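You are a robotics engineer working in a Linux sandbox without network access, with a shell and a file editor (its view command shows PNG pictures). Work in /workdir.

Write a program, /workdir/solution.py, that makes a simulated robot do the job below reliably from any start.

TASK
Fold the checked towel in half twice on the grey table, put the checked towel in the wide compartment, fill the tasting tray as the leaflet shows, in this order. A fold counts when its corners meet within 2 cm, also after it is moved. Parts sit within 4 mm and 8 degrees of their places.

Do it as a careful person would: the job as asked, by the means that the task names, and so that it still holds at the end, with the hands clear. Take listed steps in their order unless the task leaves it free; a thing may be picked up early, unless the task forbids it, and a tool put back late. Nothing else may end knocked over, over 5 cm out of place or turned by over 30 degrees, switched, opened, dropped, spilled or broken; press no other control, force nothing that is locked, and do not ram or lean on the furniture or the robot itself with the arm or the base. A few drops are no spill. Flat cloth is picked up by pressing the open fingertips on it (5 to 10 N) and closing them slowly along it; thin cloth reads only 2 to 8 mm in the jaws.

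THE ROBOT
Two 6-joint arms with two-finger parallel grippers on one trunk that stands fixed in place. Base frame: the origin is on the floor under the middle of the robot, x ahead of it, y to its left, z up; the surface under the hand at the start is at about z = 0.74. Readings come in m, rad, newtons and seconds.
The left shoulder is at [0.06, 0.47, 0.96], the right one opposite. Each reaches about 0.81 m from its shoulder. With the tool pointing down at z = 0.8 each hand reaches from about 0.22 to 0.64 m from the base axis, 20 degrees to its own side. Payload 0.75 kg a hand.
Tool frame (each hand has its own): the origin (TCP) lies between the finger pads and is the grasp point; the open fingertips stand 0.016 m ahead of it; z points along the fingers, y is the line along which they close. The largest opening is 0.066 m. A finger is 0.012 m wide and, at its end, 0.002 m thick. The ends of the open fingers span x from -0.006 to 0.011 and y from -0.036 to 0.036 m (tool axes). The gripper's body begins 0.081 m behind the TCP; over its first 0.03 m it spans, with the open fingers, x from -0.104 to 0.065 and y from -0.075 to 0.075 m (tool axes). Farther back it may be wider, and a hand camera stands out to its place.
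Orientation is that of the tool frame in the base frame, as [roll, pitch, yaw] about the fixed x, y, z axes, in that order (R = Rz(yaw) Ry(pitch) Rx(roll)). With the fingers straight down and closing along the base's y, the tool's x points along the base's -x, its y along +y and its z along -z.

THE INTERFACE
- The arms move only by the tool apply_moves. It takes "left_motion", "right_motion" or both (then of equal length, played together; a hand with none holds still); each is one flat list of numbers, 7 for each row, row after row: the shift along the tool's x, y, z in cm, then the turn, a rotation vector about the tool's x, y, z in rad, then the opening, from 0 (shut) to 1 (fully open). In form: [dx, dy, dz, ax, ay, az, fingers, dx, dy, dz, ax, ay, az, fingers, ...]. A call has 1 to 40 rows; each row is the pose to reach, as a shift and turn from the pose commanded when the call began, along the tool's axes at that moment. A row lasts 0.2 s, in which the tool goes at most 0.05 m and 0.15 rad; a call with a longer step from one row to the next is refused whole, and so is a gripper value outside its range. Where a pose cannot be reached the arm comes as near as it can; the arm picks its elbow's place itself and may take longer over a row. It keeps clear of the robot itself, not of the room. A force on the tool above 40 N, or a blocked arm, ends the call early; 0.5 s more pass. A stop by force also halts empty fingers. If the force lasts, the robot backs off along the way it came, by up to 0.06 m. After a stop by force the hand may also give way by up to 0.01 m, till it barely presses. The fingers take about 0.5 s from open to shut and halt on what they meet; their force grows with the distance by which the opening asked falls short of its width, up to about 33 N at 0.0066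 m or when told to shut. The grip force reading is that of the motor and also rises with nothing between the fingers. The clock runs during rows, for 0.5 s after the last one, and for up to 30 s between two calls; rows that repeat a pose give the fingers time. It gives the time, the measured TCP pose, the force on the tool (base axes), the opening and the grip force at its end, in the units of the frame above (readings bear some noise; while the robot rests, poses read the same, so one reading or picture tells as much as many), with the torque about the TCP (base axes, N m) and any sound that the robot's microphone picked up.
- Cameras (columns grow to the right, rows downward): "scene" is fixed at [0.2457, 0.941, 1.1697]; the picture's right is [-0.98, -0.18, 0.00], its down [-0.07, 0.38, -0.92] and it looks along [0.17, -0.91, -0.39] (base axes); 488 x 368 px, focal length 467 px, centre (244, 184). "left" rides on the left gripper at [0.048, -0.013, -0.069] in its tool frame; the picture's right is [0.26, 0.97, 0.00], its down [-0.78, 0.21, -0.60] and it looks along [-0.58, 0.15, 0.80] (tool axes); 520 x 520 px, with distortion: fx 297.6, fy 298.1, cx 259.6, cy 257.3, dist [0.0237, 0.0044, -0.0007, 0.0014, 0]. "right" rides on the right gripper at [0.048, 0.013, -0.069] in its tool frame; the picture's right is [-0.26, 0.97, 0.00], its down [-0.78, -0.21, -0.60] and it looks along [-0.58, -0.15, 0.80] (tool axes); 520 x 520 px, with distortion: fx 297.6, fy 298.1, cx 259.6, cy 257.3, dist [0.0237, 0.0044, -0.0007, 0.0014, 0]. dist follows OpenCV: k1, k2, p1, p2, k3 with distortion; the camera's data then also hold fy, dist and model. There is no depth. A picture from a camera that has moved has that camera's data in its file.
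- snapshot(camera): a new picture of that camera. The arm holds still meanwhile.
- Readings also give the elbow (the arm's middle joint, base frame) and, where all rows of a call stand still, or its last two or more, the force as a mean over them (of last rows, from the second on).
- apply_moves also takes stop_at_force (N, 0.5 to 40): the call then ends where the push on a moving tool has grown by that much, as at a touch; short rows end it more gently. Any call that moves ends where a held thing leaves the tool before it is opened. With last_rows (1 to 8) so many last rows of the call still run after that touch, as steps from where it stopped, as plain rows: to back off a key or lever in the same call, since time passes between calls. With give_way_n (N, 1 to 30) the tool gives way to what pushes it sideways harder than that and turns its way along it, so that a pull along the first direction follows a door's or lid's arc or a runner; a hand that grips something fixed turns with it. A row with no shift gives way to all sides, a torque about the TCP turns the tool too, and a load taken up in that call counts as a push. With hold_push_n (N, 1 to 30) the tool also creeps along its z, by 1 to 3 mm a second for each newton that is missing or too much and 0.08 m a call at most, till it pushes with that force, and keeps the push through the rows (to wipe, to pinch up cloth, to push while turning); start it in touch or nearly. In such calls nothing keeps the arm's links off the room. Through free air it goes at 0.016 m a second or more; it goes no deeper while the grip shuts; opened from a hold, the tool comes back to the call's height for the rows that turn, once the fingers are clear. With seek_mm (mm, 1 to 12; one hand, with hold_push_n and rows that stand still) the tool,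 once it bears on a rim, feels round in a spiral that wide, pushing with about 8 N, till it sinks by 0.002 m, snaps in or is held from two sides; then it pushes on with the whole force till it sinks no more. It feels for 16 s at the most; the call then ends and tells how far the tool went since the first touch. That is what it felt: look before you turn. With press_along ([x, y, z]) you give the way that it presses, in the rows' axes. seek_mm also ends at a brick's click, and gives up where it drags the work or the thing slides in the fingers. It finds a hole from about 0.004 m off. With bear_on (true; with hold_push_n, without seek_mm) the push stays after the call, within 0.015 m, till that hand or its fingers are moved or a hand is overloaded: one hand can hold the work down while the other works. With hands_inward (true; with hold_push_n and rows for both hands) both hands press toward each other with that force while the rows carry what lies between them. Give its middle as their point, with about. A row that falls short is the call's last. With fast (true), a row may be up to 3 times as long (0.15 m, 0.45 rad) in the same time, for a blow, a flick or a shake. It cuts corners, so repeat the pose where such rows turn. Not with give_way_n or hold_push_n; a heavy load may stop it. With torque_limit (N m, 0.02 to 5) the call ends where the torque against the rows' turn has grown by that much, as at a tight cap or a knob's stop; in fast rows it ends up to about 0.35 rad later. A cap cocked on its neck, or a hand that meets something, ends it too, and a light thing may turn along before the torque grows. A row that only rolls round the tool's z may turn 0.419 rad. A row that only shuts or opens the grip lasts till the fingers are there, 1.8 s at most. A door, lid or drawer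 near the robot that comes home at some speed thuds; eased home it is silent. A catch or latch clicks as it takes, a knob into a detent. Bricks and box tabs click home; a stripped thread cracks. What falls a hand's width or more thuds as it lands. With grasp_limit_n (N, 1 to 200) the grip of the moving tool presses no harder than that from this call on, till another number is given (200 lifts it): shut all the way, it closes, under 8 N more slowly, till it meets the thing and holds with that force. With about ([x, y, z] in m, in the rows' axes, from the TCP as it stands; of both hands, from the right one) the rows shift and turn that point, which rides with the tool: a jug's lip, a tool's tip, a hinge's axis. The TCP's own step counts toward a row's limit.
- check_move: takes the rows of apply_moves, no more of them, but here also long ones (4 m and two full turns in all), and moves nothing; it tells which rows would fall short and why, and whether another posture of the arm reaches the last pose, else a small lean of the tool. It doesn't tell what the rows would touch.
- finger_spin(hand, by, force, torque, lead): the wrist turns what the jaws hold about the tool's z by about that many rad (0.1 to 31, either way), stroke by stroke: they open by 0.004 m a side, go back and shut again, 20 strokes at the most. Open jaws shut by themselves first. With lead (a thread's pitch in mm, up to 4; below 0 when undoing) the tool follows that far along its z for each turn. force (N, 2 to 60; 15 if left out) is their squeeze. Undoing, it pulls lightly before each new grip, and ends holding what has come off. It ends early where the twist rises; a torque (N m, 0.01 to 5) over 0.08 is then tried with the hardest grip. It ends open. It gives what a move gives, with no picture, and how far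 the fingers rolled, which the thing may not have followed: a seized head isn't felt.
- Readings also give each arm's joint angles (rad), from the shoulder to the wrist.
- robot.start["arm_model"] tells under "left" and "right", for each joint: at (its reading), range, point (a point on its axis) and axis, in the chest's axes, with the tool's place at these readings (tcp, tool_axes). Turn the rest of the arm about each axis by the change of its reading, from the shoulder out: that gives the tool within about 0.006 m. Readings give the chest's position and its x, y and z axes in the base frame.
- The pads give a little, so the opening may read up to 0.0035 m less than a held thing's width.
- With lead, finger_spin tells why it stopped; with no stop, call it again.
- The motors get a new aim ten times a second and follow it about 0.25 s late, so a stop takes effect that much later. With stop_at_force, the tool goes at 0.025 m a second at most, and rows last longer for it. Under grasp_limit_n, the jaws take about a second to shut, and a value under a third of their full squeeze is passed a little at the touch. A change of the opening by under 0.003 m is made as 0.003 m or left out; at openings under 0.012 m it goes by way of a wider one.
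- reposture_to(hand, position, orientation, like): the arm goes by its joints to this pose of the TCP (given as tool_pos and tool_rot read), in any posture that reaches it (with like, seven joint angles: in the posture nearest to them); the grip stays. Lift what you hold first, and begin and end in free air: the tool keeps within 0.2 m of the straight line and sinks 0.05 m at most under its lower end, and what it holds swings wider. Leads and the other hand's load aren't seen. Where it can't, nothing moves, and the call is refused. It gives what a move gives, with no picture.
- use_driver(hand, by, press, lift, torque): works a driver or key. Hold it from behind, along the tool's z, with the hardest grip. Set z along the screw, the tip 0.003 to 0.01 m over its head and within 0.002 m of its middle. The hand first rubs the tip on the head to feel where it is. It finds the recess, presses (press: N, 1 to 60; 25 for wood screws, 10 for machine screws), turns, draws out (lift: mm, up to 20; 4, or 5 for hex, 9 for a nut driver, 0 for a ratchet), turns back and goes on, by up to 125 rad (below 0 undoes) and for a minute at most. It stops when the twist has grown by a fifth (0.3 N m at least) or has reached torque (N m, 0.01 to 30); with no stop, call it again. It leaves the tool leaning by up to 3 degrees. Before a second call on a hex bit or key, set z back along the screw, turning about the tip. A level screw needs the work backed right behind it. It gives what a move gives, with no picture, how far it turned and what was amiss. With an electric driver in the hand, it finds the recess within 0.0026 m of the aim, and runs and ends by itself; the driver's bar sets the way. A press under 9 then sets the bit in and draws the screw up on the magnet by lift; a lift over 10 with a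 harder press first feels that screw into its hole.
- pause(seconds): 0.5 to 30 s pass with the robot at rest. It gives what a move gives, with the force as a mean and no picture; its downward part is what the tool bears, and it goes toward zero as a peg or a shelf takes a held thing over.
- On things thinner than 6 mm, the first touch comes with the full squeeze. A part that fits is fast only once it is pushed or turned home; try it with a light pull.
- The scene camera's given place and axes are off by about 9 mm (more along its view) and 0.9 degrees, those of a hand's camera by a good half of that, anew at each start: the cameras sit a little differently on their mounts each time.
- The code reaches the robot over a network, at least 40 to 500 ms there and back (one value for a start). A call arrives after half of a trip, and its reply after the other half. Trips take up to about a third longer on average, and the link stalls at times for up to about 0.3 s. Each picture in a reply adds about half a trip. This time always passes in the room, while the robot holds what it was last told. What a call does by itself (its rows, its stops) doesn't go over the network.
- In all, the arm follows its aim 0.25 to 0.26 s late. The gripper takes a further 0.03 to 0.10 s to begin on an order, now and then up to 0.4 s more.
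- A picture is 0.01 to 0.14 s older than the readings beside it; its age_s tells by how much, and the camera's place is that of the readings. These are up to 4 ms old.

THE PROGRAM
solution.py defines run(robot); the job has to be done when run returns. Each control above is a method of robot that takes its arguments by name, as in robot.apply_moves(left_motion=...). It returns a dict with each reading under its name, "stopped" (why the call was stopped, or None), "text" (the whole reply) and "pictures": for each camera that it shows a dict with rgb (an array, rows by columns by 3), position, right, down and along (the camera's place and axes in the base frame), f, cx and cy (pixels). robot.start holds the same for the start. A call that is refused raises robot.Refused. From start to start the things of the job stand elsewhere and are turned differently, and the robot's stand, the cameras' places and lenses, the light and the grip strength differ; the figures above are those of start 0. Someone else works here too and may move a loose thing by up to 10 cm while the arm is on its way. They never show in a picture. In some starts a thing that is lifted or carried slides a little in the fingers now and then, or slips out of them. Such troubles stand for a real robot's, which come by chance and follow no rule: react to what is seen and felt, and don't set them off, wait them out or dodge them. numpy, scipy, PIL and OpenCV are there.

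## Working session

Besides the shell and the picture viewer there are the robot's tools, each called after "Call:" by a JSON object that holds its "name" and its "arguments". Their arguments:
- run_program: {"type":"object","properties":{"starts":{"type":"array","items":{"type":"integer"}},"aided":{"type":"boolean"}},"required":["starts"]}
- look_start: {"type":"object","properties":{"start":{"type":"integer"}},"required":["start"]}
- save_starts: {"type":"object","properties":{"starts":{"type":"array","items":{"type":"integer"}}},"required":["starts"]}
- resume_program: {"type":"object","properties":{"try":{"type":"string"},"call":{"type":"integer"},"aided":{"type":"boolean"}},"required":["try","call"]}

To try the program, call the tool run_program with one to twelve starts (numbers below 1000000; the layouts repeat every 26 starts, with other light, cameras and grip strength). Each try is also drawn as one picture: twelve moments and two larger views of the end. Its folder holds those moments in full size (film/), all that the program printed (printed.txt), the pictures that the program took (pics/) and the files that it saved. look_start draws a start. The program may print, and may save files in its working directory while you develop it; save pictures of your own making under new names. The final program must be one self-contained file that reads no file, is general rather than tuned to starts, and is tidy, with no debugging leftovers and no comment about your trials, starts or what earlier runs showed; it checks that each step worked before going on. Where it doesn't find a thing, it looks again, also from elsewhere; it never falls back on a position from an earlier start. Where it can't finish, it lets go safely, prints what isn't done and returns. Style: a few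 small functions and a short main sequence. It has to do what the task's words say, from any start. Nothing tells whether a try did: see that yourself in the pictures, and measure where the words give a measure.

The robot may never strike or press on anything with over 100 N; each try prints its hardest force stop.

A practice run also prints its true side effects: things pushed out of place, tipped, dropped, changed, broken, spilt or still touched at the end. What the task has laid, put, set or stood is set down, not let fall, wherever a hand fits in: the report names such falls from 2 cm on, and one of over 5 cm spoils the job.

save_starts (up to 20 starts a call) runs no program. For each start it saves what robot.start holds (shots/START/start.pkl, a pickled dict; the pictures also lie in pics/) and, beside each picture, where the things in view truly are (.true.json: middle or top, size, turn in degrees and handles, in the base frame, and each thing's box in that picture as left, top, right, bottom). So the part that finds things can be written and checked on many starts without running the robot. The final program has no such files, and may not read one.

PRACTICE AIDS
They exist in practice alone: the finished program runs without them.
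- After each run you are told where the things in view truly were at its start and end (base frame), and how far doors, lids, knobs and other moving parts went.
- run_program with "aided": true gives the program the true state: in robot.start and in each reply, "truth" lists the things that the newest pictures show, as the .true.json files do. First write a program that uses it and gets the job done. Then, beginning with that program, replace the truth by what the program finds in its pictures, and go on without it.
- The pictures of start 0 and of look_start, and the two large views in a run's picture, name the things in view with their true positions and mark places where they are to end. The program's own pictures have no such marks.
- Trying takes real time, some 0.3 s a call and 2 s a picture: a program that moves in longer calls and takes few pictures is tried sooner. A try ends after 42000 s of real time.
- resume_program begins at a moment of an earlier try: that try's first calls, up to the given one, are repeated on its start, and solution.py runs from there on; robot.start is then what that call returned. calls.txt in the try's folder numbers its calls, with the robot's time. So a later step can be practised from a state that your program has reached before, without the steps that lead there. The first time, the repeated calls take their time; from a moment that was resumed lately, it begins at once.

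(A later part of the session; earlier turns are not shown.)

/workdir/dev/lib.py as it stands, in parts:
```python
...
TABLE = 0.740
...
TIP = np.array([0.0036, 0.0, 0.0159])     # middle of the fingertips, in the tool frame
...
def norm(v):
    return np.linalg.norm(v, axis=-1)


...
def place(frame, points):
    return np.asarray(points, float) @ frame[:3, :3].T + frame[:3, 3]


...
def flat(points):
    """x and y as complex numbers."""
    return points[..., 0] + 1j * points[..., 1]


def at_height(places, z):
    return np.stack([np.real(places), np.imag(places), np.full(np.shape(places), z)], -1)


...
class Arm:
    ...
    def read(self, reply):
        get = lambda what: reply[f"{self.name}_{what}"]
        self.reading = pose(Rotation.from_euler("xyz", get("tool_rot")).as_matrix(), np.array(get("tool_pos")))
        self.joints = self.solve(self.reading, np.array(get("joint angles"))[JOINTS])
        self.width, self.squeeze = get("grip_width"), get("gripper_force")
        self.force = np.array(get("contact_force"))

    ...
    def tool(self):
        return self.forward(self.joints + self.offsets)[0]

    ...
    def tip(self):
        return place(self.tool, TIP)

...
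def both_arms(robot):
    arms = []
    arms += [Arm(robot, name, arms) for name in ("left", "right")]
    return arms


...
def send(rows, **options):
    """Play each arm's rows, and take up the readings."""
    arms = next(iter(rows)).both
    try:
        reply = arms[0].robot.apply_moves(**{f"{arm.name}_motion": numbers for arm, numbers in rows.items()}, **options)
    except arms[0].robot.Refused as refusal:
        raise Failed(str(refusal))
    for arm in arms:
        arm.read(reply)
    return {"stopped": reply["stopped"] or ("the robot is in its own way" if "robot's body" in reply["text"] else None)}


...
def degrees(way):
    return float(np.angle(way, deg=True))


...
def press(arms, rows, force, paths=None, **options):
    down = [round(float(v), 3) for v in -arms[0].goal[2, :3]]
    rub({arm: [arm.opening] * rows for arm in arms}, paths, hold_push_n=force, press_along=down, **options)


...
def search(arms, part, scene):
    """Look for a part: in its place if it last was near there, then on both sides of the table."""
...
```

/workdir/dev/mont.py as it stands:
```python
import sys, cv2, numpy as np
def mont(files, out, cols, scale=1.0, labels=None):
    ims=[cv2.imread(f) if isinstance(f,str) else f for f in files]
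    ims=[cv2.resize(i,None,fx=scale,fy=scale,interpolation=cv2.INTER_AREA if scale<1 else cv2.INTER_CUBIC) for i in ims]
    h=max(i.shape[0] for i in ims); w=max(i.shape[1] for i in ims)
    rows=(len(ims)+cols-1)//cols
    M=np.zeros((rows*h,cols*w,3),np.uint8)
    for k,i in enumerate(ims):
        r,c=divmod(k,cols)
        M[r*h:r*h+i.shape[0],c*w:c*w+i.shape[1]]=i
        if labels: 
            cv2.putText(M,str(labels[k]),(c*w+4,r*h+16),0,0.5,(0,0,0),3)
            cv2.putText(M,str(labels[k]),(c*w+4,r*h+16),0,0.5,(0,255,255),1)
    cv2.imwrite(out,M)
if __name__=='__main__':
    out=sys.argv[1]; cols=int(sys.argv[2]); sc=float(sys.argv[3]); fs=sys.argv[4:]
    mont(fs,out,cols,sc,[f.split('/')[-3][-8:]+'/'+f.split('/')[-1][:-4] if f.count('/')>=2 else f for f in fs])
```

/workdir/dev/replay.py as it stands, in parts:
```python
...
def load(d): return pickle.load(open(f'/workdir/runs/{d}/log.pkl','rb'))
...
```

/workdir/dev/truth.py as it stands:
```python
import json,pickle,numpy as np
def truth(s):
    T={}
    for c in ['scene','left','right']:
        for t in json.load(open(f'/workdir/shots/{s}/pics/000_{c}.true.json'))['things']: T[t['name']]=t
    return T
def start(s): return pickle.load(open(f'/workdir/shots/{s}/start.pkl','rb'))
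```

```bash
cd /workdir/dev
cat rep2.py; cat tagpics.py; cat lastpics.py; ls ../runs | tail -3; ls ../runs/027 ../runs/027/* | head -30; cat ../runs/027/*12*/out.txt
```

```text
"""compact: per tag, corners relative to c2 (mm) and the largest gap"""
import sys,re,ast,numpy as np
run=sys.argv[1]
for s in sys.argv[2:]:
    out=[]
    for l in open(f'/workdir/runs/{run}_start{s}/out.txt').read().split('\n'):
        l=l.replace('np.complex128','').replace('np.float64','').replace(', ',',')
        if '|' in l and 'gaps' in l:
            tag=l.split()[0]; c=np.array(ast.literal_eval(l.split('|')[1].strip())); d=lambda i,j:'%d,%d'%tuple((c[i]-c[j])[:2])
            if tag in('fold1','crease1','retry'): out.append(f'{tag} R {d(1,0)} L {d(2,3)};')
            elif tag=='top': out.append(f'top c2 {c[2][0]},{c[2][1]};')
            elif tag not in('down','pinched','twisted','in','over','probe'):
                g=max(np.linalg.norm(c[i]-c[j]) for i in range(4) for j in range(4)); out.append(f'\n   {tag} [{g:.0f}] c0 {d(0,2)} c1 {d(1,2)} c3 {d(3,2)} @{c[2][0]},{c[2][1]} dz{np.ptp(c[:,2])};')
        elif l.startswith('   pinch'): out.append('w'+l[l.rindex('['):]+';')
        elif l.startswith(('   pressed','  see 1','  see 0')) and float(l.split()[-1] if 'see' in l else 2)>.75: pass
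        elif l.startswith('   hang'): out.append('hang'+l[l.index('['):l.rindex('.')+2]+';')
        elif l.startswith('  see'): out.append('see'+l[5:]+';') if 'right' not in l and 'left' not in l else None
        elif l.startswith(' stop'): out.append('STOP;') if 'held' not in l else None
        elif l.startswith(('gauge','   brush','  press','  at','  File','    ')): pass
        elif l: out.append(l.strip()[:110]+';')
    print(' '.join(out))
"""tagpics.py RUN cols scale spec starts : spec = tag:cam[:box],...  last picture of that camera before the tag's scene shot"""
import sys,cv2,pickle,numpy as np
from mont import mont
run,cols,sc,spec=sys.argv[1],int(sys.argv[2]),float(sys.argv[3]),sys.argv[4]; ims=[];names=[]
for s in sys.argv[5:]:
    log=pickle.load(open(f'/workdir/runs/{run}_start{s}/log.pkl','rb'))
    for sp in spec.split(','):
        tag,cam,*box=sp.split(':'); last=None; got=None
        for e in log[1:]:
            if e[0]=='snapshot' and e[1]['camera'][0]==cam: last=e[2]['pictures'][e[1]['camera']]['rgb']
            if e[0]=='keep' and e[1]==tag and got is None: got=last
        i=np.zeros((520,520,3),np.uint8) if got is None else (got[::-1,::-1,::-1] if cam!='s' else got[...,::-1])
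        if box: x,y,w=map(int,box[0].split('/')); i=i[y:y+w,x:x+w]
        ims.append(cv2.resize(i,(400,400),interpolation=cv2.INTER_AREA if i.shape[0]>400 else cv2.INTER_CUBIC)); names.append(f'{s} {tag}')
mont(ims,'/workdir/dev/m.png',cols,sc,names)
"""lastpics.py RUN starts: top(l), shed(r), last two right pictures"""
import sys,cv2,pickle,numpy as np
from mont import mont
ims=[];names=[]
for s in sys.argv[2:]:
    log=pickle.load(open(f'/workdir/runs/{sys.argv[1]}_start{s}/log.pkl','rb')); last={}; got={}
    for e in log[1:]:
        if e[0]=='snapshot': last[e[1]['camera']]=e[2]['pictures'][e[1]['camera']]['rgb'][::-1,::-1,::-1]
        if e[0]=='keep': got.setdefault(e[1],dict(last))
    got['last']=last
    for tag,cam,(x,y,w) in(('top','left',(230,110,260)),('down','left',(260,260,260)),('shed','right',(60,130,380)),('last','right',(60,130,380))):
        i=got.get(tag,last)[cam][y:y+w,x:x+w]; ims.append(cv2.resize(i,(400,400))); names.append(f'{s} {tag}')
mont(ims,'m.png',4,.8,names)
027_start5
027_start6
027_start7ls: cannot access '../runs/027': No such file or directory
ls: cannot access '../runs/027/*': No such file or directory
cat: '../runs/027/*12*/out.txt': No such file or directory
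```

```bash
cd /workdir/dev; cat ../runs/027_start12/out.txt | cut -c1-260; ls ../runs/027_start12; python3 - <<'E'
import pickle
log=pickle.load(open('../runs/027_start12/log.pkl','rb'))
for e in log:
    if e[0]=='snapshot' and e[2].get('truth'):
        t=[t for t in e[2]['truth'] if t['name']=='checked towel']
        if t: print(t[0]); break
E
df -h /workdir | tail -1
```

```text
12 {'spine': (0.036, 0.003, 0.85, 15, 0)}
gauge (0.0005-0.0005j)
   pressed 22 [-0.5, -2.1, 3.0] [1.9, 1.2, -0.1]
   pinch 24 [1.5, -2.4, 3.2] [2.8, 2.3, 0.1] [0.0018, 0.0021]
fold1 56.1 n 29 top 0.756 open 0.53 gaps | [[413, -175, 741], [423, -168, 743], [418, 235, 742], [418, 226, 741]]
  see 1 (-2+1j) -2 1.38
   pressed 36 [2.3, 0.9, -1.2]
   pinch 37 [6.8, -1.1, 1.6] [0.0037]
top 75.2 n 40 top 0.928 open 0.33 gaps | [[346, -236, 857], [365, -238, 891], [423, 17, 742], [423, 8, 741]]
  see 2 1j -5 1.39
   hang 40 [80.5, 31.0] -2.0 0.6081539392471313
down 82.2 n 45 [0.0, -0.9, 0.4] top 0.788 open 0.28 gaps | [[399, -75, 764], [403, -78, 767], [424, 17, 742], [423, 9, 741]]
  see 0 (-1-2j) 0 0.46
shed 88.9 n 52 top 0.78 open 0.28 gaps | [[403, 1, 747], [421, 22, 744], [422, 21, 742], [421, 12, 741]]
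   brush 57 [-58.4, -79.2, 9.6] [-3.2, 5.5, 6.7]
   brush 58 [-59.2, 3.7, 9.3] [3.7, -11.6, 7.7]
  see 0 (21+43j) -14 0.08
Traceback (most recent call last):
  File "solution.py", line 1749, in run
    put_away_towel(both_arms(robot))
    ~~~~~~~~~~~~~~^^^^^^^^^^^^^^^^^^
  File "solution.py", line 1051, in put_away_towel
    corner, way, _ = find_pack(right, corner, way)
                     ~~~~~~~~~^^^^^^^^^^^^^^^^^^^^
  File "solution.py", line 975, in find_pack
    raise Failed("the folded towel is not where it was laid")
<run_path>.Failed: the folded towel is not where it was laid

calls.txt
film
film.png
log.pkl
out.txt
pics
printed.txt
solution.py
{'name': 'checked towel', 'centre': [0.43, 0.017, 0.741], 'corners': [[0.569, -0.193, 0.741], [0.585, 0.209, 0.741], [0.284, 0.217, 0.742], [0.268, -0.185, 0.741]], 'top_z': 0.742, 'own_corners': [[0.268, -0.185, 0.741], [0.569, -0.193, 0.741], [0.585, 0.209, 0.741], [0.284, 0.217, 0.742]], 'lies_open': 1.0}
/dev/vda        252G   12G   70G  15% /
```

```bash
cd /workdir/dev; cat > ft.py <<'E'
"""flip table: ft.py RUN..."""
import sys,glob,pickle,re,numpy as np, lib
from lib import *
class R:
    def __init__(s,st): s.start=st
def rows(run):
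  for d in sorted(glob.glob(f'../runs/{run}_start*'),key=lambda d:int(d.split('start')[1])):
    try: log=pickle.load(open(d+'/log.pkl','rb'))
    except Exception: continue
    arms=both_arms(R(log[0][1])); right=arms[1]; K={}; st=0; out={}; lastr=None
    for e in log[1:]:
        if e[0]=='keep':
            K.setdefault(e[1],e[2])
            if e[1]=='calib': right.offsets,right.remount=e[2]['right']
            if e[1]=='top' and 'top' not in out: out['top']=right.tip.copy(); out['wt']=right.width
            continue
        if 'right_tool_pos' in e[2]: right.read(e[2])
        if 'fold1' in K and 'top' not in K and e[0]=='apply_moves':
            if e[1].get('hold_push_n'): out['press']=(right.tool.copy(),right.width); st=1; out['n']=out.get('n',0)+1
            elif st==1: out['pinch']=(right.tip.copy(),right.width); st=2
    if 'press' not in out or not np.ndim(K.get('fold1',0)): continue
    g=K['gauge']; c=flat(K['fold1'])+g; T,w=out['press']
    f=place(T,[TIP+[0,w/2,0],TIP-[0,w/2,0]]); inner,outer=sorted(f,key=lambda p:-p[1])
    txt=open(d+'/out.txt').read(); h=re.search(r'hang \d+ \[(\S+), (\S+)\] (\S+) (\S+)',txt)
    way=[e[2][2] for e in log if e[0]=='keep' and e[1]=='see'][0]
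    i=lambda k:(flat(inner)-c[k])/way
    s='%s %2s n%d ov1 %4.1f ov0 %4.1f in1 %5.1f in0 %5.1f zi %3.1f zo %4.1f w %.1f dx %4.1f dy %4.1f'%(run,d.split('start')[1],out['n'],1e3*i(1).imag,1e3*i(0).imag,-1e3*i(1).real,-1e3*i(0).real,1e3*(inner[2]-TABLE),1e3*(outer[2]-TABLE),1e3*out['pinch'][1],1e3*(out['pinch'][0][0]-inner[0]),1e3*(out['pinch'][0][1]-inner[1]))
    if 'top' in out:
        t=K['top']-out['top']+at_height(g,0); s+=' wt %.1f c0 %s c1 %s'%(1e3*out['wt'],(1e3*t[0]).astype(int).tolist(),(1e3*t[1]).astype(int).tolist())
    if h: s+=' v %.0f q %.2f'%(float(h[2]),float(h[4]))
    r=K.get('shed',K.get('fold2'))
    if r is not None:
        gp=max(np.linalg.norm(r[a]-r[b]) for a in range(4) for b in range(4)); r=flat(r)
        s+=' => [%.0f] c0 %d,%d c1 %d,%d'%(1e3*gp,*(1e3*np.array([r[0]-r[2],r[1]-r[2]]).view(float)))
    print(s.replace(', ',','))
for run in sys.argv[1:]: rows(run)
E
python3 ft.py 025 026 027
```

```text
025  0 n1 ov1 54.1 ov0 60.8 in1  85.1 in0  76.5 zi 4.9 zo  1.3 w 4.6 dx -2.5 dy -1.3 wt 4.4 c0 [68,-23,-12] c1 [66,-32,-11] v 45 q 1.29 => [18] c0 -7,-9 c1 -1,5
025  1 n1 ov1 54.8 ov0 62.2 in1  81.5 in0  71.8 zi 5.9 zo  2.7 w 6.7 dx  3.6 dy -3.1 wt 3.2 c0 [56,-31,-13] c1 [66,-33,-10] v 33 q 1.66 => [20] c0 -10,11 c1 0,10
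025  2 n1 ov1 55.3 ov0 61.5 in1  84.4 in0  78.6 zi 3.9 zo  1.3 w 1.9 dx  2.1 dy  0.5 wt 1.9 c0 [-64,-32,-146] c1 [39,-52,-22] v 38 q 0.91 => [240] c0 -102,-208 c1 5,-1
025  3 n1 ov1 56.4 ov0 62.8 in1  86.5 in0  74.7 zi 5.2 zo  2.3 w 4.1 dx  1.5 dy -0.3 wt 4.0 c0 [46,-49,2] c1 [68,-41,-6] v 39 q 1.06 => [15] c0 -8,8 c1 6,2
025  4 n1 ov1 54.4 ov0 60.6 in1  87.0 in0  82.3 zi 3.8 zo  0.9 w 4.8 dx  2.9 dy -3.6 wt 4.1 c0 [36,-51,-8] c1 [47,-53,-11] v 30 q 0.99 => [14] c0 -2,2 c1 6,2
025  5 n1 ov1 54.4 ov0 59.8 in1  83.0 in0  74.2 zi 5.0 zo  2.1 w 21.2 dx -0.5 dy -7.0 wt 4.3 c0 [48,-44,-9] c1 [56,-45,-10] v 32 q 1.62 => [16] c0 -3,2 c1 7,2
025  6 n1 ov1 52.4 ov0 60.6 in1  81.1 in0  74.4 zi 4.3 zo  1.5 w 4.5 dx  6.1 dy -2.6 wt 4.3 c0 [58,-29,-11] c1 [66,-30,-6] v 32 q 1.69 => [20] c0 -10,8 c1 4,1
025  9 n1 ov1 55.4 ov0 65.0 in1  81.5 in0  62.8 zi 4.4 zo  1.3 w 6.1 dx  0.8 dy -2.5 wt 4.8 c0 [47,-29,-2] c1 [64,-36,0] v 41 q 1.54 => [21] c0 -11,-2 c1 9,-1
025 10 n1 ov1 54.2 ov0 61.7 in1  81.8 in0  67.0 zi 4.4 zo  1.4 w 4.2 dx  3.7 dy -3.2 wt 4.0 c0 [45,-35,-16] c1 [61,-39,-20] v 30 q 1.53 => [19] c0 -13,-1 c1 4,1
025 17 n1 ov1 53.1 ov0 59.4 in1  82.9 in0  75.1 zi 4.9 zo  1.8 w 4.2 dx  2.6 dy -6.0 wt 4.2 c0 [41,-45,-11] c1 [52,-45,-13] v 32 q 1.41 => [12] c0 -3,-2 c1 4,2
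025 20 n1 ov1 53.1 ov0 59.4 in1  78.2 in0  70.4 zi 5.0 zo  2.0 w 4.5 dx  2.8 dy -4.0 wt 4.5 c0 [55,-30,-9] c1 [60,-31,-9] v 32 q 1.61 => [12] c0 -7,0 c1 3,2
025 25 n1 ov1 55.4 ov0 62.9 in1  79.6 in0  69.9 zi 3.5 zo  0.7 w 3.8 dx  4.1 dy -4.0 wt 3.8 c0 [55,-24,-22] c1 [57,-30,-20] v 45 q 0.86 => [25] c0 -13,-17 c1 1,-20
026  0 n1 ov1 49.5 ov0 56.9 in1  86.0 in0  74.3 zi 4.3 zo  1.3 w 4.1 dx -1.1 dy -3.2 wt 3.9 c0 [52,-36,-16] c1 [65,-37,-21] v 31 q 1.72 => [17] c0 -1,-7 c1 11,-3
026  7 n1 ov1 52.0 ov0 61.0 in1  84.4 in0  76.4 zi 3.0 zo -0.0 w 3.3 dx  1.9 dy -0.9 wt 3.3 c0 [65,-1,-21] c1 [54,-38,-24] v 32 q 1.27 => [37] c0 -6,-32 c1 -1,3
026  8 n1 ov1 46.8 ov0 54.3 in1  83.4 in0  70.7 zi 2.5 zo -0.0 w 4.1 dx  5.7 dy -3.2 wt 3.8 c0 [50,-36,-11] c1 [67,-37,-7] v 31 q 1.75 => [14] c0 0,-4 c1 12,-4
026 11 n2 ov1 46.7 ov0 54.7 in1  83.9 in0  75.9 zi 4.6 zo  1.8 w 9.0 dx  1.8 dy -5.5 wt 8.3 c0 [14,-53,-15] c1 [16,-56,-10] v 47 q 1.05 => [18] c0 -9,1 c1 8,-2
026 12 n1 ov1 50.5 ov0 58.9 in1  85.3 in0  74.6 zi 3.1 zo  0.4 w 3.2 dx  4.5 dy -1.6 wt 3.2 c0 [46,-13,-51] c1 [56,-31,-30] v 26 q 0.50 => [91] c0 -32,-84 c1 1,-8
026 14 n1 ov1 46.8 ov0 54.1 in1  83.2 in0  74.4 zi 4.6 zo  1.7 w 5.0 dx  0.5 dy -8.0 wt 5.0 c0 [45,-43,-10] c1 [57,-43,-9] v 32 q 1.68 => [14] c0 1,-5 c1 8,-3
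026 15 n1 ov1 48.0 ov0 56.3 in1  82.8 in0  73.1 zi 3.8 zo  1.3 w 6.6 dx  2.0 dy -6.7 wt 4.6 c0 [46,-44,-12] c1 [58,-44,-9] v 32 q 1.61 => [11] c0 -3,0 c1 6,1
026 16 n2 ov1 45.1 ov0 59.1 in1  85.2 in0  73.2 zi 2.8 zo -0.1 w 3.3 dx -1.2 dy -3.0 wt 3.0 c0 [46,-54,-1] c1 [69,-33,1] v 26 q 1.29 => [12] c0 0,-4 c1 8,-8
026 18 n1 ov1 45.8 ov0 52.1 in1  81.4 in0  74.6 zi 4.2 zo  1.7 w 5.0 dx  2.4 dy -0.8 wt 4.7 c0 [57,-38,-9] c1 [65,-37,-7] v 30 q 1.68 => [16] c0 2,0 c1 8,3
026 21 n1 ov1 51.7 ov0 57.0 in1  83.2 in0  74.4 zi 5.5 zo  2.3 w 5.0 dx  4.0 dy -0.8 wt 3.3 c0 [63,5,-27] c1 [63,-30,-21] v 29 q 1.06 => [34] c0 -8,-31 c1 3,1
026 22 n1 ov1 48.9 ov0 56.2 in1  81.1 in0  70.4 zi 3.9 zo  1.6 w 5.0 dx  2.6 dy  1.0 wt 5.0 c0 [54,-38,-6] c1 [62,-39,-7] v 32 q 1.62 => [12] c0 -4,-8 c1 5,-4
026 25 n1 ov1 46.7 ov0 52.9 in1  84.3 in0  78.5 zi 4.4 zo  1.6 w 4.6 dx  4.2 dy -5.8 wt 4.3 c0 [20,-51,-16] c1 [32,-53,-15] v 32 q 0.98 => [14] c0 4,-6 c1 9,-10
027  0 n1 ov1 48.5 ov0 54.9 in1  85.8 in0  77.1 zi 4.4 zo  1.4 w 4.4 dx -1.6 dy -0.2 wt 4.1 c0 [58,-38,-9] c1 [65,-39,-10] v 32 q 1.68 => [14] c0 -1,-8 c1 7,-2
027  2 n1 ov1 51.4 ov0 60.4 in1  81.4 in0  69.4 zi 4.9 zo  1.0 w 4.5 dx  3.5 dy  1.6 wt 2.2 c0 [20,-56,-12] c1 [31,-53,-18] v 32 q 1.06 => [29] c0 -10,-26 c1 1,-5
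027  5 n1 ov1 43.5 ov0 49.8 in1  85.6 in0  76.8 zi 5.1 zo  2.2 w 5.4 dx  3.4 dy -5.7 wt 5.0 c0 [49,-42,-12] c1 [62,-42,-9] v 30 q 1.58 => [20] c0 0,12 c1 10,6
027  6 n1 ov1 46.7 ov0 52.9 in1  81.2 in0  74.4 zi 4.9 zo  2.1 w 6.2 dx  8.5 dy -4.4 wt 2.2 c0 [7,-47,-13] c1 [16,-55,-6] v 54 q -0.14 => [32] c0 -4,-28 c1 6,-27
027  7 n3 ov1 52.0 ov0 59.3 in1  75.3 in0  66.5 zi 3.7 zo  0.6 w 3.9 dx  4.7 dy -0.7 wt 2.4 c0 [-38,-76,-146] c1 [34,-51,-22] v 32 q 0.50
027 12 n1 ov1 51.0 ov0 58.3 in1  83.1 in0  73.4 zi 2.6 zo -0.3 w 3.7 dx  4.2 dy -2.0 wt 2.8 c0 [0,-50,-50] c1 [19,-52,-16] v 31 q 0.61 => [28] c0 -18,-20 c1 -1,0
027 14 n1 ov1 51.4 ov0 57.6 in1  80.5 in0  72.7 zi 4.9 zo  2.0 w 4.3 dx -0.1 dy -1.5 wt 4.3 c0 [59,-29,-9] c1 [65,-30,-7] v 32 q 1.72 => [15] c0 2,-8 c1 11,-5
027 21 n1 ov1 50.4 ov0 55.8 in1  82.9 in0  76.2 zi 5.4 zo  2.2 w 6.5 dx  1.6 dy -2.2 wt 6.1 c0 [58,-37,-11] c1 [64,-37,-10] v 30 q 1.61 => [11] c0 -1,-9 c1 7,-7
027 22 n1 ov1 51.1 ov0 59.3 in1  84.7 in0  77.0 zi 4.6 zo  1.8 w 4.3 dx  2.2 dy -0.4 wt 4.2 c0 [44,-45,-17] c1 [56,-46,-12] v 30 q 1.60 => [11] c0 -2,-4 c1 7,-2
027 23 n1 ov1 49.4 ov0 56.7 in1  80.2 in0  73.5 zi 5.1 zo  1.5 w 25.8 dx  1.2 dy -35.5 wt 3.7 c0 [50,-33,19] c1 [58,-31,21] v 43 q 1.44 => [16] c0 1,-8 c1 12,-3
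027 24 n1 ov1 48.1 ov0 56.4 in1  83.5 in0  75.7 zi 4.7 zo  0.6 w 7.0 dx  3.2 dy -5.1 wt 2.7 c0 [36,-50,-3] c1 [45,-49,-17] v 62 q 0.84 => [18] c0 -4,-13 c1 3,-17
027 25 n1 ov1 44.3 ov0 50.6 in1  82.3 in0  75.5 zi 4.1 zo  1.2 w 4.3 dx  4.5 dy -7.9 wt 3.8 c0 [62,-8,-22] c1 [36,-42,-23] v 27 q 0.93 => [51] c0 -16,-37 c1 3,9
```

```bash
cd /workdir/dev; cat > toppics.py <<'E'
import sys,cv2,pickle,numpy as np
from mont import mont
ims=[];names=[]
for rs in sys.argv[1:]:
    run,s=rs.split('-')
    log=pickle.load(open(f'/workdir/runs/{run}_start{s}/log.pkl','rb')); last={}; got={}
    for e in log[1:]:
        if e[0]=='snapshot': last[e[1]['camera']]=e[2]['pictures'][e[1]['camera']]['rgb'][...,::-1]
        if e[0]=='keep': got.setdefault(e[1],dict(last))
    i=got['top']['left'][::-1,::-1][90:330,230:470]; ims.append(cv2.resize(i,(480,480),interpolation=cv2.INTER_CUBIC)); names.append(rs)
mont(ims,'m.png',4,.8,names)
E
python3 toppics.py 026-7 026-21 027-25 026-12 026-22 027-14 027-2 027-12
```

```text
(no output)
```

View /workdir/dev/m.png

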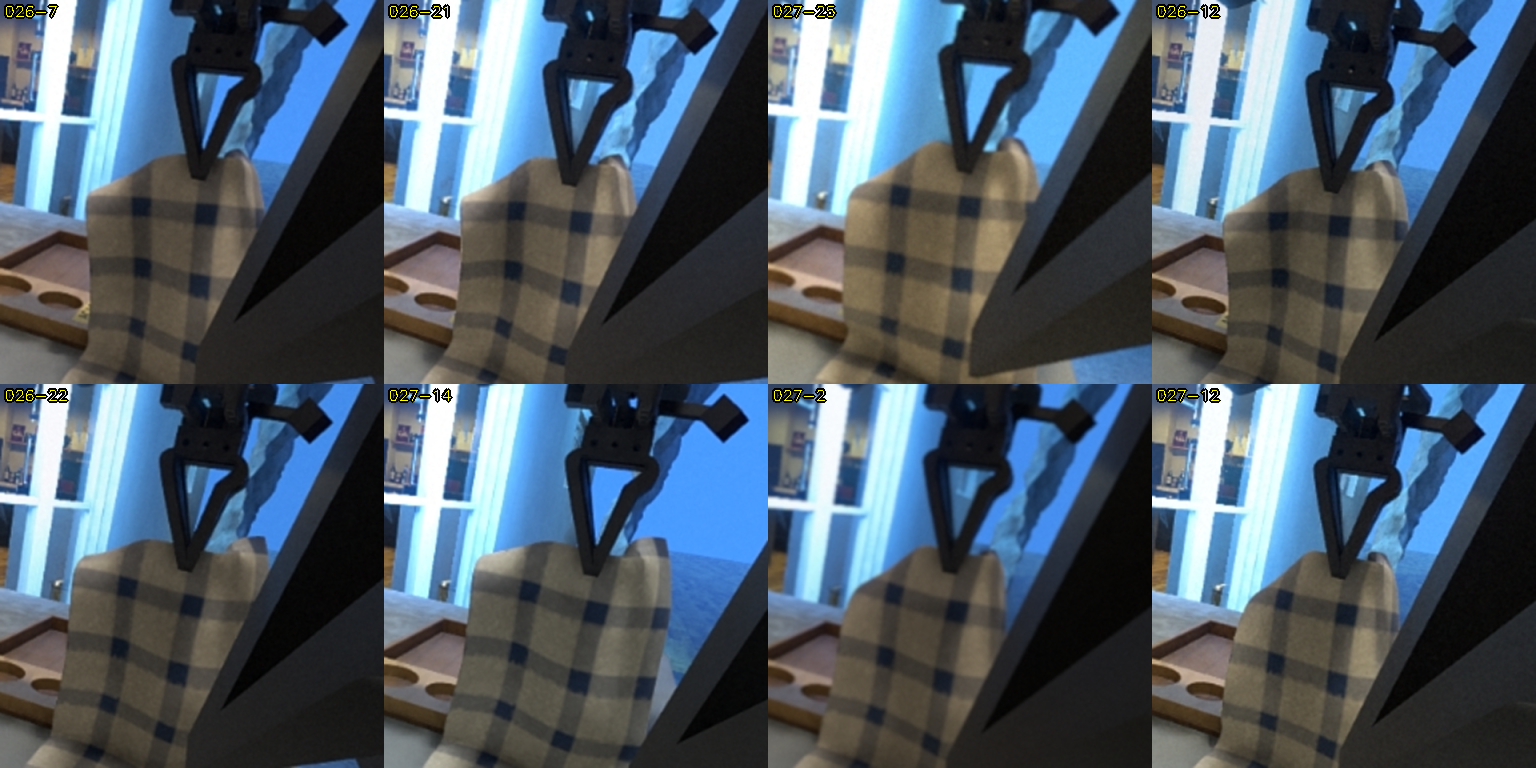

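```bash
cd /workdir/dev; cat > retrypics.py <<'E'
import sys,cv2,pickle,numpy as np
from mont import mont
ims=[];names=[]
for rs in sys.argv[1:]:
    run,s=rs.split('-')
    log=pickle.load(open(f'/workdir/runs/{run}_start{s}/log.pkl','rb')); last={}; on=False
    for e in log[1:]:
        if e[0]=='snapshot':
            last[e[1]['camera']]=e[2]['pictures'][e[1]['camera']]['rgb'][...,::-1]
            t=[t for t in e[2].get('truth') or [] if t['name']=='checked towel']
        if e[0]=='keep' and e[1]=='top': break
        if e[0]=='keep' and e[1]=='see':
            ims.append(cv2.resize(last['right'][::-1,::-1][120:480,100:460],(480,480),interpolation=cv2.INTER_CUBIC)); names.append(rs); print(rs,(1000*np.array(t[0]['own_corners'])).astype(int).tolist() if t else None)
mont(ims,'m.png',4,.8,names)
E
python3 retrypics.py 027-7 026-11 026-16; grep -h "pinch\|AGAIN\|pressed" ../runs/027_start7/out.txt ../runs/026_start11/out.txt ../runs/026_start16/out.txt | head -30
```

```text
027-7 [[414, -175, 741], [423, -168, 743], [424, 234, 743], [421, 228, 741]]
027-7 [[416, -152, 741], [427, -158, 742], [424, 234, 743], [420, 228, 741]]
027-7 [[413, -161, 741], [420, -164, 743], [423, 227, 743], [419, 223, 741]]
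026-11 [[417, -174, 741], [425, -166, 743], [418, 235, 742], [420, 228, 741]]
026-11 [[411, -177, 741], [419, -172, 743], [417, 225, 742], [419, 218, 741]]
026-16 [[410, -177, 741], [422, -163, 743], [417, 231, 743], [415, 226, 741]]
026-16 [[407, -177, 741], [419, -169, 742], [416, 223, 743], [414, 218, 741]]
   pressed 23 [-0.4, -1.3, 0.1] [2.9, 3.8, 1.3]
   pinch 25 [0.2, -1.1, 0.5] [3.8, 6.3, 1.5] [0.0021, 0.0021]
   pressed 37 [2.1, -0.4, -0.3]
   pinch 38 [5.0, -0.5, 2.8] [0.0024]
   AGAIN 38 the fingers missed a layer of the towel
   pressed 48 [0.8, 1.9, -0.1]
   pinch 49 [5.1, 3.1, 2.9] [0.0021]
   AGAIN 49 the fingers missed a layer of the towel
   pressed 59 [1.9, 0.6, -0.1]
   pinch 60 [6.8, -0.1, 2.0] [0.0039]
   pressed 23 [4.1, -2.9, 0.2] [2.1, -1.0, 2.6]
   pinch 25 [6.2, -3.3, 0.5] [4.8, -1.1, 2.7] [0.0019, 0.0022]
   pressed 37 [0.5, -1.1, 1.0]
   pinch 38 [3.9, -4.9, 2.5] [0.0042]
   AGAIN 38 the fingers missed a layer of the towel
   pressed 49 [0.4, 0.1, 0.9]
   pinch 50 [2.1, -5.4, 2.8] [0.009]
   pressed 81 [-0.9, -0.8, 1.0]
   pinch 82 [2.4, -4.2, 3.2] [0.0026]
   AGAIN 86 the fingers missed a layer of the towel
   pressed 98 [0.0, 1.8, 1.5]
   pinch 99 [5.3, 0.0, 5.4] [0.0064]
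   pressed 25 [-0.5, 1.8, 1.9] [-1.5, 0.5, -0.3]
   pinch 26 [1.8, 2.9, 1.8] [1.1, 1.3, -0.2] [0.0021, 0.0036]
   pressed 39 [2.5, 1.6, -1.0]
   pinch 40 [7.5, -6.7, 0.9] [0.0063]
   AGAIN 40 the fingers missed a layer of the towel
   pressed 51 [-1.8, -0.4, -0.9]
   pinch 52 [-3.1, -3.3, 1.0] [0.0033]
   pressed 82 [2.8, 0.4, -1.1]
```

View /workdir/dev/m.png

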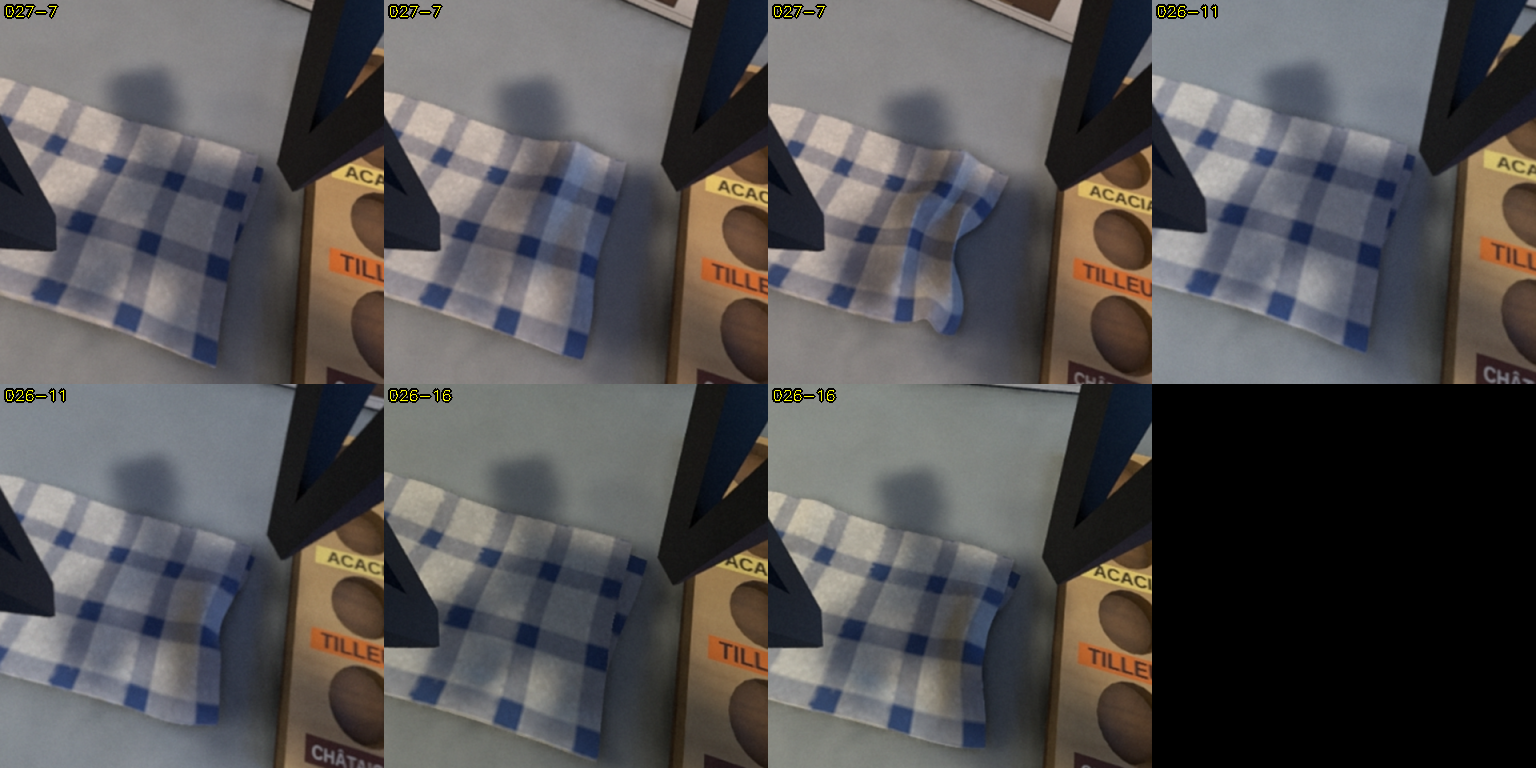

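```bash
cd /workdir/dev; cat > ft2.py <<'E'
import sys,glob,pickle,re,numpy as np, lib
from lib import *
class R:
    def __init__(s,st): s.start=st
T=[]
for run in sys.argv[1:]:
  for d in sorted(glob.glob(f'../runs/{run}_start*'),key=lambda d:int(d.split('start')[1])):
    log=pickle.load(open(d+'/log.pkl','rb'))
    arms=both_arms(R(log[0][1])); right=arms[1]; K={}; seq=[]; wt=None
    for e in log[1:]:
        if e[0]=='keep':
            K.setdefault(e[1],e[2])
            if e[1]=='calib': right.offsets,right.remount=e[2]['right']
            if e[1]=='top': wt=right.width; break
            continue
        if 'right_tool_pos' in e[2]: right.read(e[2])
        if 'fold1' in K and e[0]=='apply_moves': seq.append((e,right.tool.copy(),right.width,right.force.copy(),np.array(e[2]['right_moment'])))
    ks=[k for k,q in enumerate(seq) if q[0][1].get('hold_push_n')]; k=ks[0]
    z=lambda q:1e3*(place(q[1],[TIP+[0,q[2]/2,0],TIP-[0,q[2]/2,0]])[:,2].min()-TABLE)
    roll=lambda q:np.degrees(np.arcsin(q[1][2,1]))
    T.append((wt if len(ks)==1 else seq[k+1][2],'%s %2s n%d wt %.1f w %.1f | z %4.1f %4.1f %4.1f rise %4.1f| Fz %5.1f %5.1f %5.1f %5.1f | roll %.1f %.1f %.1f | Mx %.2f %.2f %.2f %s x %.2f'%(run,d.split('start')[1],len(ks),1e3*wt,1e3*seq[k+1][2],*[z(q) for q in seq[k-1:k+2]],z(seq[k+1])-z(seq[k]),*[q[3][2] for q in seq[k-2:k+2]],*[roll(q) for q in seq[k-1:k+2]],*[q[4][0] for q in seq[k-2:k+1]],(seq[k+1][0][2]['stopped'] or '')[:6],seq[k][1][0,3])))
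for _,s in sorted(T): print(s)
E
python3 ft2.py 025 026 027
```

```text
025  2 n1 wt 1.9 w 1.9 | z  1.6  1.3  3.1 rise  1.8| Fz   3.7   3.2   6.9   4.0 | roll 2.4 2.4 14.8 | Mx -0.15 -0.19 -0.09  x 0.34
027  2 n1 wt 2.2 w 4.5 | z  1.5  1.0  5.1 rise  4.1| Fz   3.1   3.5   8.5  10.0 | roll 3.2 3.4 15.3 | Mx -0.20 -0.19 -0.21  x 0.35
027  6 n1 wt 2.2 w 6.2 | z  2.1  2.1  4.0 rise  1.9| Fz   2.2   5.7   9.0   7.0 | roll 2.5 2.5 15.0 | Mx 0.05 -0.34 -0.36  x 0.45
027  7 n3 wt 2.4 w 2.4 | z  0.9  0.7  3.0 rise  2.2| Fz   2.7   2.6   6.1   4.2 | roll 2.2 2.2 14.5 | Mx -0.12 -0.11 -0.09  x 0.34
027 24 n1 wt 2.7 w 7.0 | z  1.3  0.6  2.2 rise  1.6| Fz   2.9   3.7   6.2   9.2 | roll 3.5 3.6 14.4 | Mx -0.20 -0.19 -0.15  x 0.35
027 12 n1 wt 2.8 w 3.7 | z  0.9 -0.3  1.7 rise  2.0| Fz   3.3   3.0   5.8   7.8 | roll 2.4 2.5 14.7 | Mx -0.24 -0.12 -0.10  x 0.34
025  1 n1 wt 3.2 w 6.7 | z  2.7  2.7  3.0 rise  0.3| Fz   3.2   7.7   8.3  12.5 | roll 2.9 2.9 15.2 | Mx -0.14 -0.24 -0.22  x 0.34
026 12 n1 wt 3.2 w 3.2 | z  1.6  0.4  2.3 rise  1.9| Fz   2.7   3.3   8.1   6.9 | roll 2.2 2.3 14.5 | Mx -0.17 -0.15 -0.22  x 0.35
026  7 n1 wt 3.3 w 3.3 | z  1.6 -0.0  1.4 rise  1.4| Fz   3.0   3.0   5.5   4.9 | roll 2.7 2.7 14.9 | Mx 0.03 -0.12 -0.20  x 0.34
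026 21 n1 wt 3.3 w 5.0 | z  2.4  2.3  3.0 rise  0.7| Fz   3.0   6.9   8.3   6.7 | roll 2.8 2.8 15.2 | Mx -0.08 -0.31 -0.25  x 0.40
027 23 n1 wt 3.7 w 25.8 | z  1.5  1.5  1.9 rise  0.4| Fz   3.1   7.9  10.1   1.5 | roll 3.2 3.2 3.9 | Mx -0.18 -0.41 -0.48 stoppe x 0.34
025 25 n1 wt 3.8 w 3.8 | z  2.3  0.7  1.9 rise  1.1| Fz   3.3   2.9   9.4   9.6 | roll 2.2 2.5 14.6 | Mx -0.21 -0.16 -0.22  x 0.45
026  8 n1 wt 3.8 w 4.1 | z  2.5 -0.0  0.9 rise  0.9| Fz   2.3   4.2   8.9   6.9 | roll 2.2 2.2 14.2 | Mx -0.18 -0.23 -0.19  x 0.35
027 25 n1 wt 3.8 w 4.3 | z  1.3  1.2  2.5 rise  1.3| Fz  -4.7   9.2   8.6  10.0 | roll 2.5 2.5 14.3 | Mx -0.06 -0.51 -0.41  x 0.44
026  0 n1 wt 3.9 w 4.1 | z  2.5  1.3  2.3 rise  0.9| Fz   3.3   4.1   6.9   7.3 | roll 2.7 2.6 14.6 | Mx -0.13 -0.16 -0.26  x 0.34
025  3 n1 wt 4.0 w 4.1 | z  2.4  2.3  3.7 rise  1.4| Fz   3.3   5.7  10.5   8.0 | roll 2.6 2.6 15.4 | Mx -0.01 -0.29 -0.41  x 0.39
025 10 n1 wt 4.0 w 4.2 | z  2.6  1.4  2.1 rise  0.7| Fz   3.0   2.2   7.0   6.5 | roll 2.7 2.7 14.2 | Mx -0.06 0.09 -0.12  x 0.36
025  4 n1 wt 4.1 w 4.8 | z  1.4  0.9  1.8 rise  0.9| Fz   1.2   2.1   6.4   8.9 | roll 2.6 2.6 14.2 | Mx 0.09 -0.10 -0.12  x 0.34
027  0 n1 wt 4.1 w 4.4 | z  2.4  1.4  2.6 rise  1.2| Fz   3.1   3.3   7.8   7.3 | roll 2.6 2.6 15.2 | Mx -0.16 -0.09 -0.20  x 0.33
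025 17 n1 wt 4.2 w 4.2 | z  2.3  1.8  2.4 rise  0.7| Fz   2.4   4.2   5.0   7.5 | roll 2.9 2.9 14.1 | Mx -0.17 -0.16 0.03  x 0.40
026 11 n2 wt 8.3 w 4.2 | z  2.0  2.0  2.5 rise  0.6| Fz   1.7   6.8   9.4   8.6 | roll 2.4 2.4 14.3 | Mx -0.15 -0.28 -0.39  x 0.35
027 22 n1 wt 4.2 w 4.3 | z  3.3  1.8  3.1 rise  1.3| Fz   1.7   2.3   5.3   6.1 | roll 2.4 2.4 14.5 | Mx 0.09 -0.19 -0.10  x 0.34
025  5 n1 wt 4.3 w 21.2 | z  2.1  2.1  3.1 rise  1.0| Fz   3.0   5.1   8.2   2.6 | roll 2.6 2.6 8.0 | Mx -0.15 -0.18 -0.20 stoppe x 0.41
025  6 n1 wt 4.3 w 4.5 | z  1.6  1.5  1.8 rise  0.3| Fz   2.4   5.3   8.7   6.9 | roll 2.6 2.6 14.7 | Mx -0.16 -0.22 -0.30  x 0.45
026 25 n1 wt 4.3 w 4.6 | z  1.6  1.6  2.5 rise  0.8| Fz  -4.1   9.3   8.5   7.8 | roll 2.4 2.4 14.1 | Mx 0.03 -0.45 -0.21  x 0.44
027 14 n1 wt 4.3 w 4.3 | z  2.1  2.0  2.6 rise  0.5| Fz   2.9   5.0   6.9   6.2 | roll 2.6 2.5 14.3 | Mx -0.06 -0.17 -0.20  x 0.40
025  0 n1 wt 4.4 w 4.6 | z  3.2  1.3  2.1 rise  0.8| Fz   2.6   3.6   6.3   7.3 | roll 3.3 3.3 15.3 | Mx -0.16 -0.12 -0.16  x 0.33
025 20 n1 wt 4.5 w 4.5 | z  2.3  2.0  3.1 rise  1.1| Fz   2.8   3.7   7.8   8.3 | roll 2.6 2.7 14.4 | Mx -0.14 -0.20 -0.24  x 0.35
026 15 n1 wt 4.6 w 6.6 | z  1.3  1.3  1.7 rise  0.4| Fz   3.3   5.5   7.9  13.5 | roll 2.2 2.2 13.8 | Mx -0.19 -0.22 -0.19  x 0.34
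026 18 n1 wt 4.7 w 5.0 | z  1.8  1.7  2.6 rise  0.9| Fz   2.0   2.7   6.8   6.4 | roll 2.2 2.2 14.1 | Mx -0.09 -0.16 -0.05  x 0.35
025  9 n1 wt 4.8 w 6.1 | z  1.5  1.3  1.8 rise  0.5| Fz   3.1   3.6   6.5   4.2 | roll 2.7 2.8 14.6 | Mx -0.18 -0.14 -0.04  x 0.40
026 14 n1 wt 5.0 w 5.0 | z  1.7  1.7  2.0 rise  0.3| Fz   2.6   6.6   9.9  12.2 | roll 2.6 2.6 13.8 | Mx -0.05 -0.32 -0.48  x 0.40
026 22 n1 wt 5.0 w 5.0 | z  1.6  1.6  2.3 rise  0.8| Fz   2.8   4.1   6.6   4.4 | roll 2.1 2.0 14.4 | Mx -0.16 -0.15 -0.09  x 0.34
027  5 n1 wt 5.0 w 5.4 | z  2.2  2.2  2.7 rise  0.5| Fz  -5.9   9.2   8.5   7.5 | roll 2.5 2.5 13.9 | Mx 0.09 -0.35 -0.22  x 0.41
027 21 n1 wt 6.1 w 6.5 | z  3.3  2.2  2.8 rise  0.6| Fz   1.8   2.6   4.7   7.9 | roll 2.7 2.7 14.7 | Mx -0.11 -0.21 -0.13  x 0.39
026 16 n2 wt 3.0 w 6.3 | z  4.5 -0.2  0.6 rise  0.8| Fz  -5.7   3.5  12.5  13.2 | roll 2.7 2.7 14.7 | Mx -0.15 -0.16 -0.36  x 0.34
```

```bash
cd /workdir/dev; python3 rep2.py 027 21 14 5 24 0 | cut -c1-250; python3 tagpics.py 027 6 .62 lift:r:60/130/380,end:r:60/130/380,end:s:200/100/200 21 14 5 24; python3 - <<'E'
from truth import *
for s in (21,14,5,24,0): print(s,[t['centre'] for t in truth(s) if 'tray' in t['name']] if isinstance(truth(s),list) else {k:v['centre'] for k,v in truth(s).items() if 'tray' in k})
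E
```

```text
21 {'spine': (0.052,0.0035,1,15,0.003)}; w[0.0021,0.0022]; fold1 R 7,5 L 4,5; w[0.0065]; top c2 471,13; see 2 (2+2j) 0 1.39; hang[85.3,30.5] -1.0 1.6; 
   shed [11] c0 -1,-9 c1 7,-7 c3 -4,-5 @471,17 dz5; 
   fold2 [11] c0 3,-7 c1 7,-6 c3 -4,-5 @469,25 dz4; w[0.0061]; 
   lift [12] c0 9,5 c1 6,8 c3 6,-4 @348,14 dz4; see 0 (-0+2j) 87 0.51; 
   end [9] c0 5,2 c1 5,7 c3 7,3 @363,-368 dz5; File "solution.py",line 1749,in run; <run_path>.Failed: the towel does not lie within the wide compartment;
14 {'spine': (0.052,0.0035,1,15,0.003),'push': 1.5}; w[0.0022,0.0022]; fold1 R 8,6 L 4,6; w[0.0043]; top c2 473,13; see 2 (2+2j) 0 1.43; hang[83.3,32.5] -1.0 1.7; 
   shed [15] c0 2,-8 c1 11,-5 c3 -4,-5 @473,17 dz5; 
   fold2 [16] c0 7,-10 c1 11,-6 c3 -5,-6 @475,24 dz5; w[0.0068]; 
   lift [18] c0 9,12 c1 4,13 c3 5,-5 @353,17 dz5; 
   end [10] c0 7,5 c1 3,7 c3 10,2 @360,-356 dz5;
5 {'spine': (0.052,0.0035,1,15,0.003),'overlap': 0.044}; w[0.0022,0.0025]; fold1 R 9,6 L 2,8; w[0.0054]; top c2 477,-1; see 2 (1+2j) -1 1.46; hang[85.3,30.5] -1.0 1.5; 
   shed [20] c0 0,12 c1 10,7 c3 -3,-7 @479,23 dz4; 
   fold2 [19] c0 1,11 c1 10,8 c3 -3,-6 @482,31 dz4; w[0.0032]; 
   lift [21] c0 -10,2 c1 -9,10 c3 6,-5 @360,-24 dz5; 
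   end [25] c0 -9,-8 c1 -7,3 c3 11,7 @382,-401 dz4; File "solution.py",line 1749,in run; <run_path>.Failed: the towel does not lie within the wide compartment;
24 {'spine': (0.052,0.0035,1,15,0.003),'high': 0.0045,'push': 1.5}; w[0.0022,0.0024]; fold1 R 8,8 L 2,6; w[0.007]; top c2 414,42; see 2 (2+2j) 0 1.39; hang[89.3,62.5] -1.0 0.8; 
   shed [18] c0 -4,-14 c1 3,-18 c3 -2,-6 @414,43 dz6; 
   fold2 [18] c0 -1,-12 c1 3,-18 c3 -2,-6 @415,45 dz6; w[0.0078]; 
   lift [18] c0 15,2 c1 17,5 c3 7,-2 @290,17 dz7; see 0 (5-1j) 91 0.75; 
   end [17] c0 14,-6 c1 14,-1 c3 10,2 @299,-356 dz8;
0 {'spine': (0.045,0.003,0.95,15,0.003),'push': 1.5}; w[0.0018,0.0023]; fold1 R 9,6 L 6,6; w[0.0044]; top c2 410,10; see 2 2j 0 1.42; hang[85.3,32.5] -1.0 1.6; 
   shed [14] c0 -1,-8 c1 7,-2 c3 -7,-5 @410,11 dz5; 
   fold2 [15] c0 6,-8 c1 8,-1 c3 -6,-6 @410,18 dz5; w[0.0039]; 
   lift [17] c0 8,8 c1 0,9 c3 7,-6 @297,14 dz5; 
   end [16] c0 4,1 c1 -1,7 c3 7,-6 @309,-357 dz5;
21 {'tasting tray': [0.46, -0.355, 0.755]}
14 {'tasting tray': [0.46, -0.355, 0.755], 'tray leaflet': [0.744, -0.178, 0.873]}
5 {'tasting tray': [0.46, -0.405, 0.755]}
24 {'tasting tray': [0.41, -0.355, 0.755]}
0 {'tasting tray': [0.41, -0.355, 0.755]}
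```

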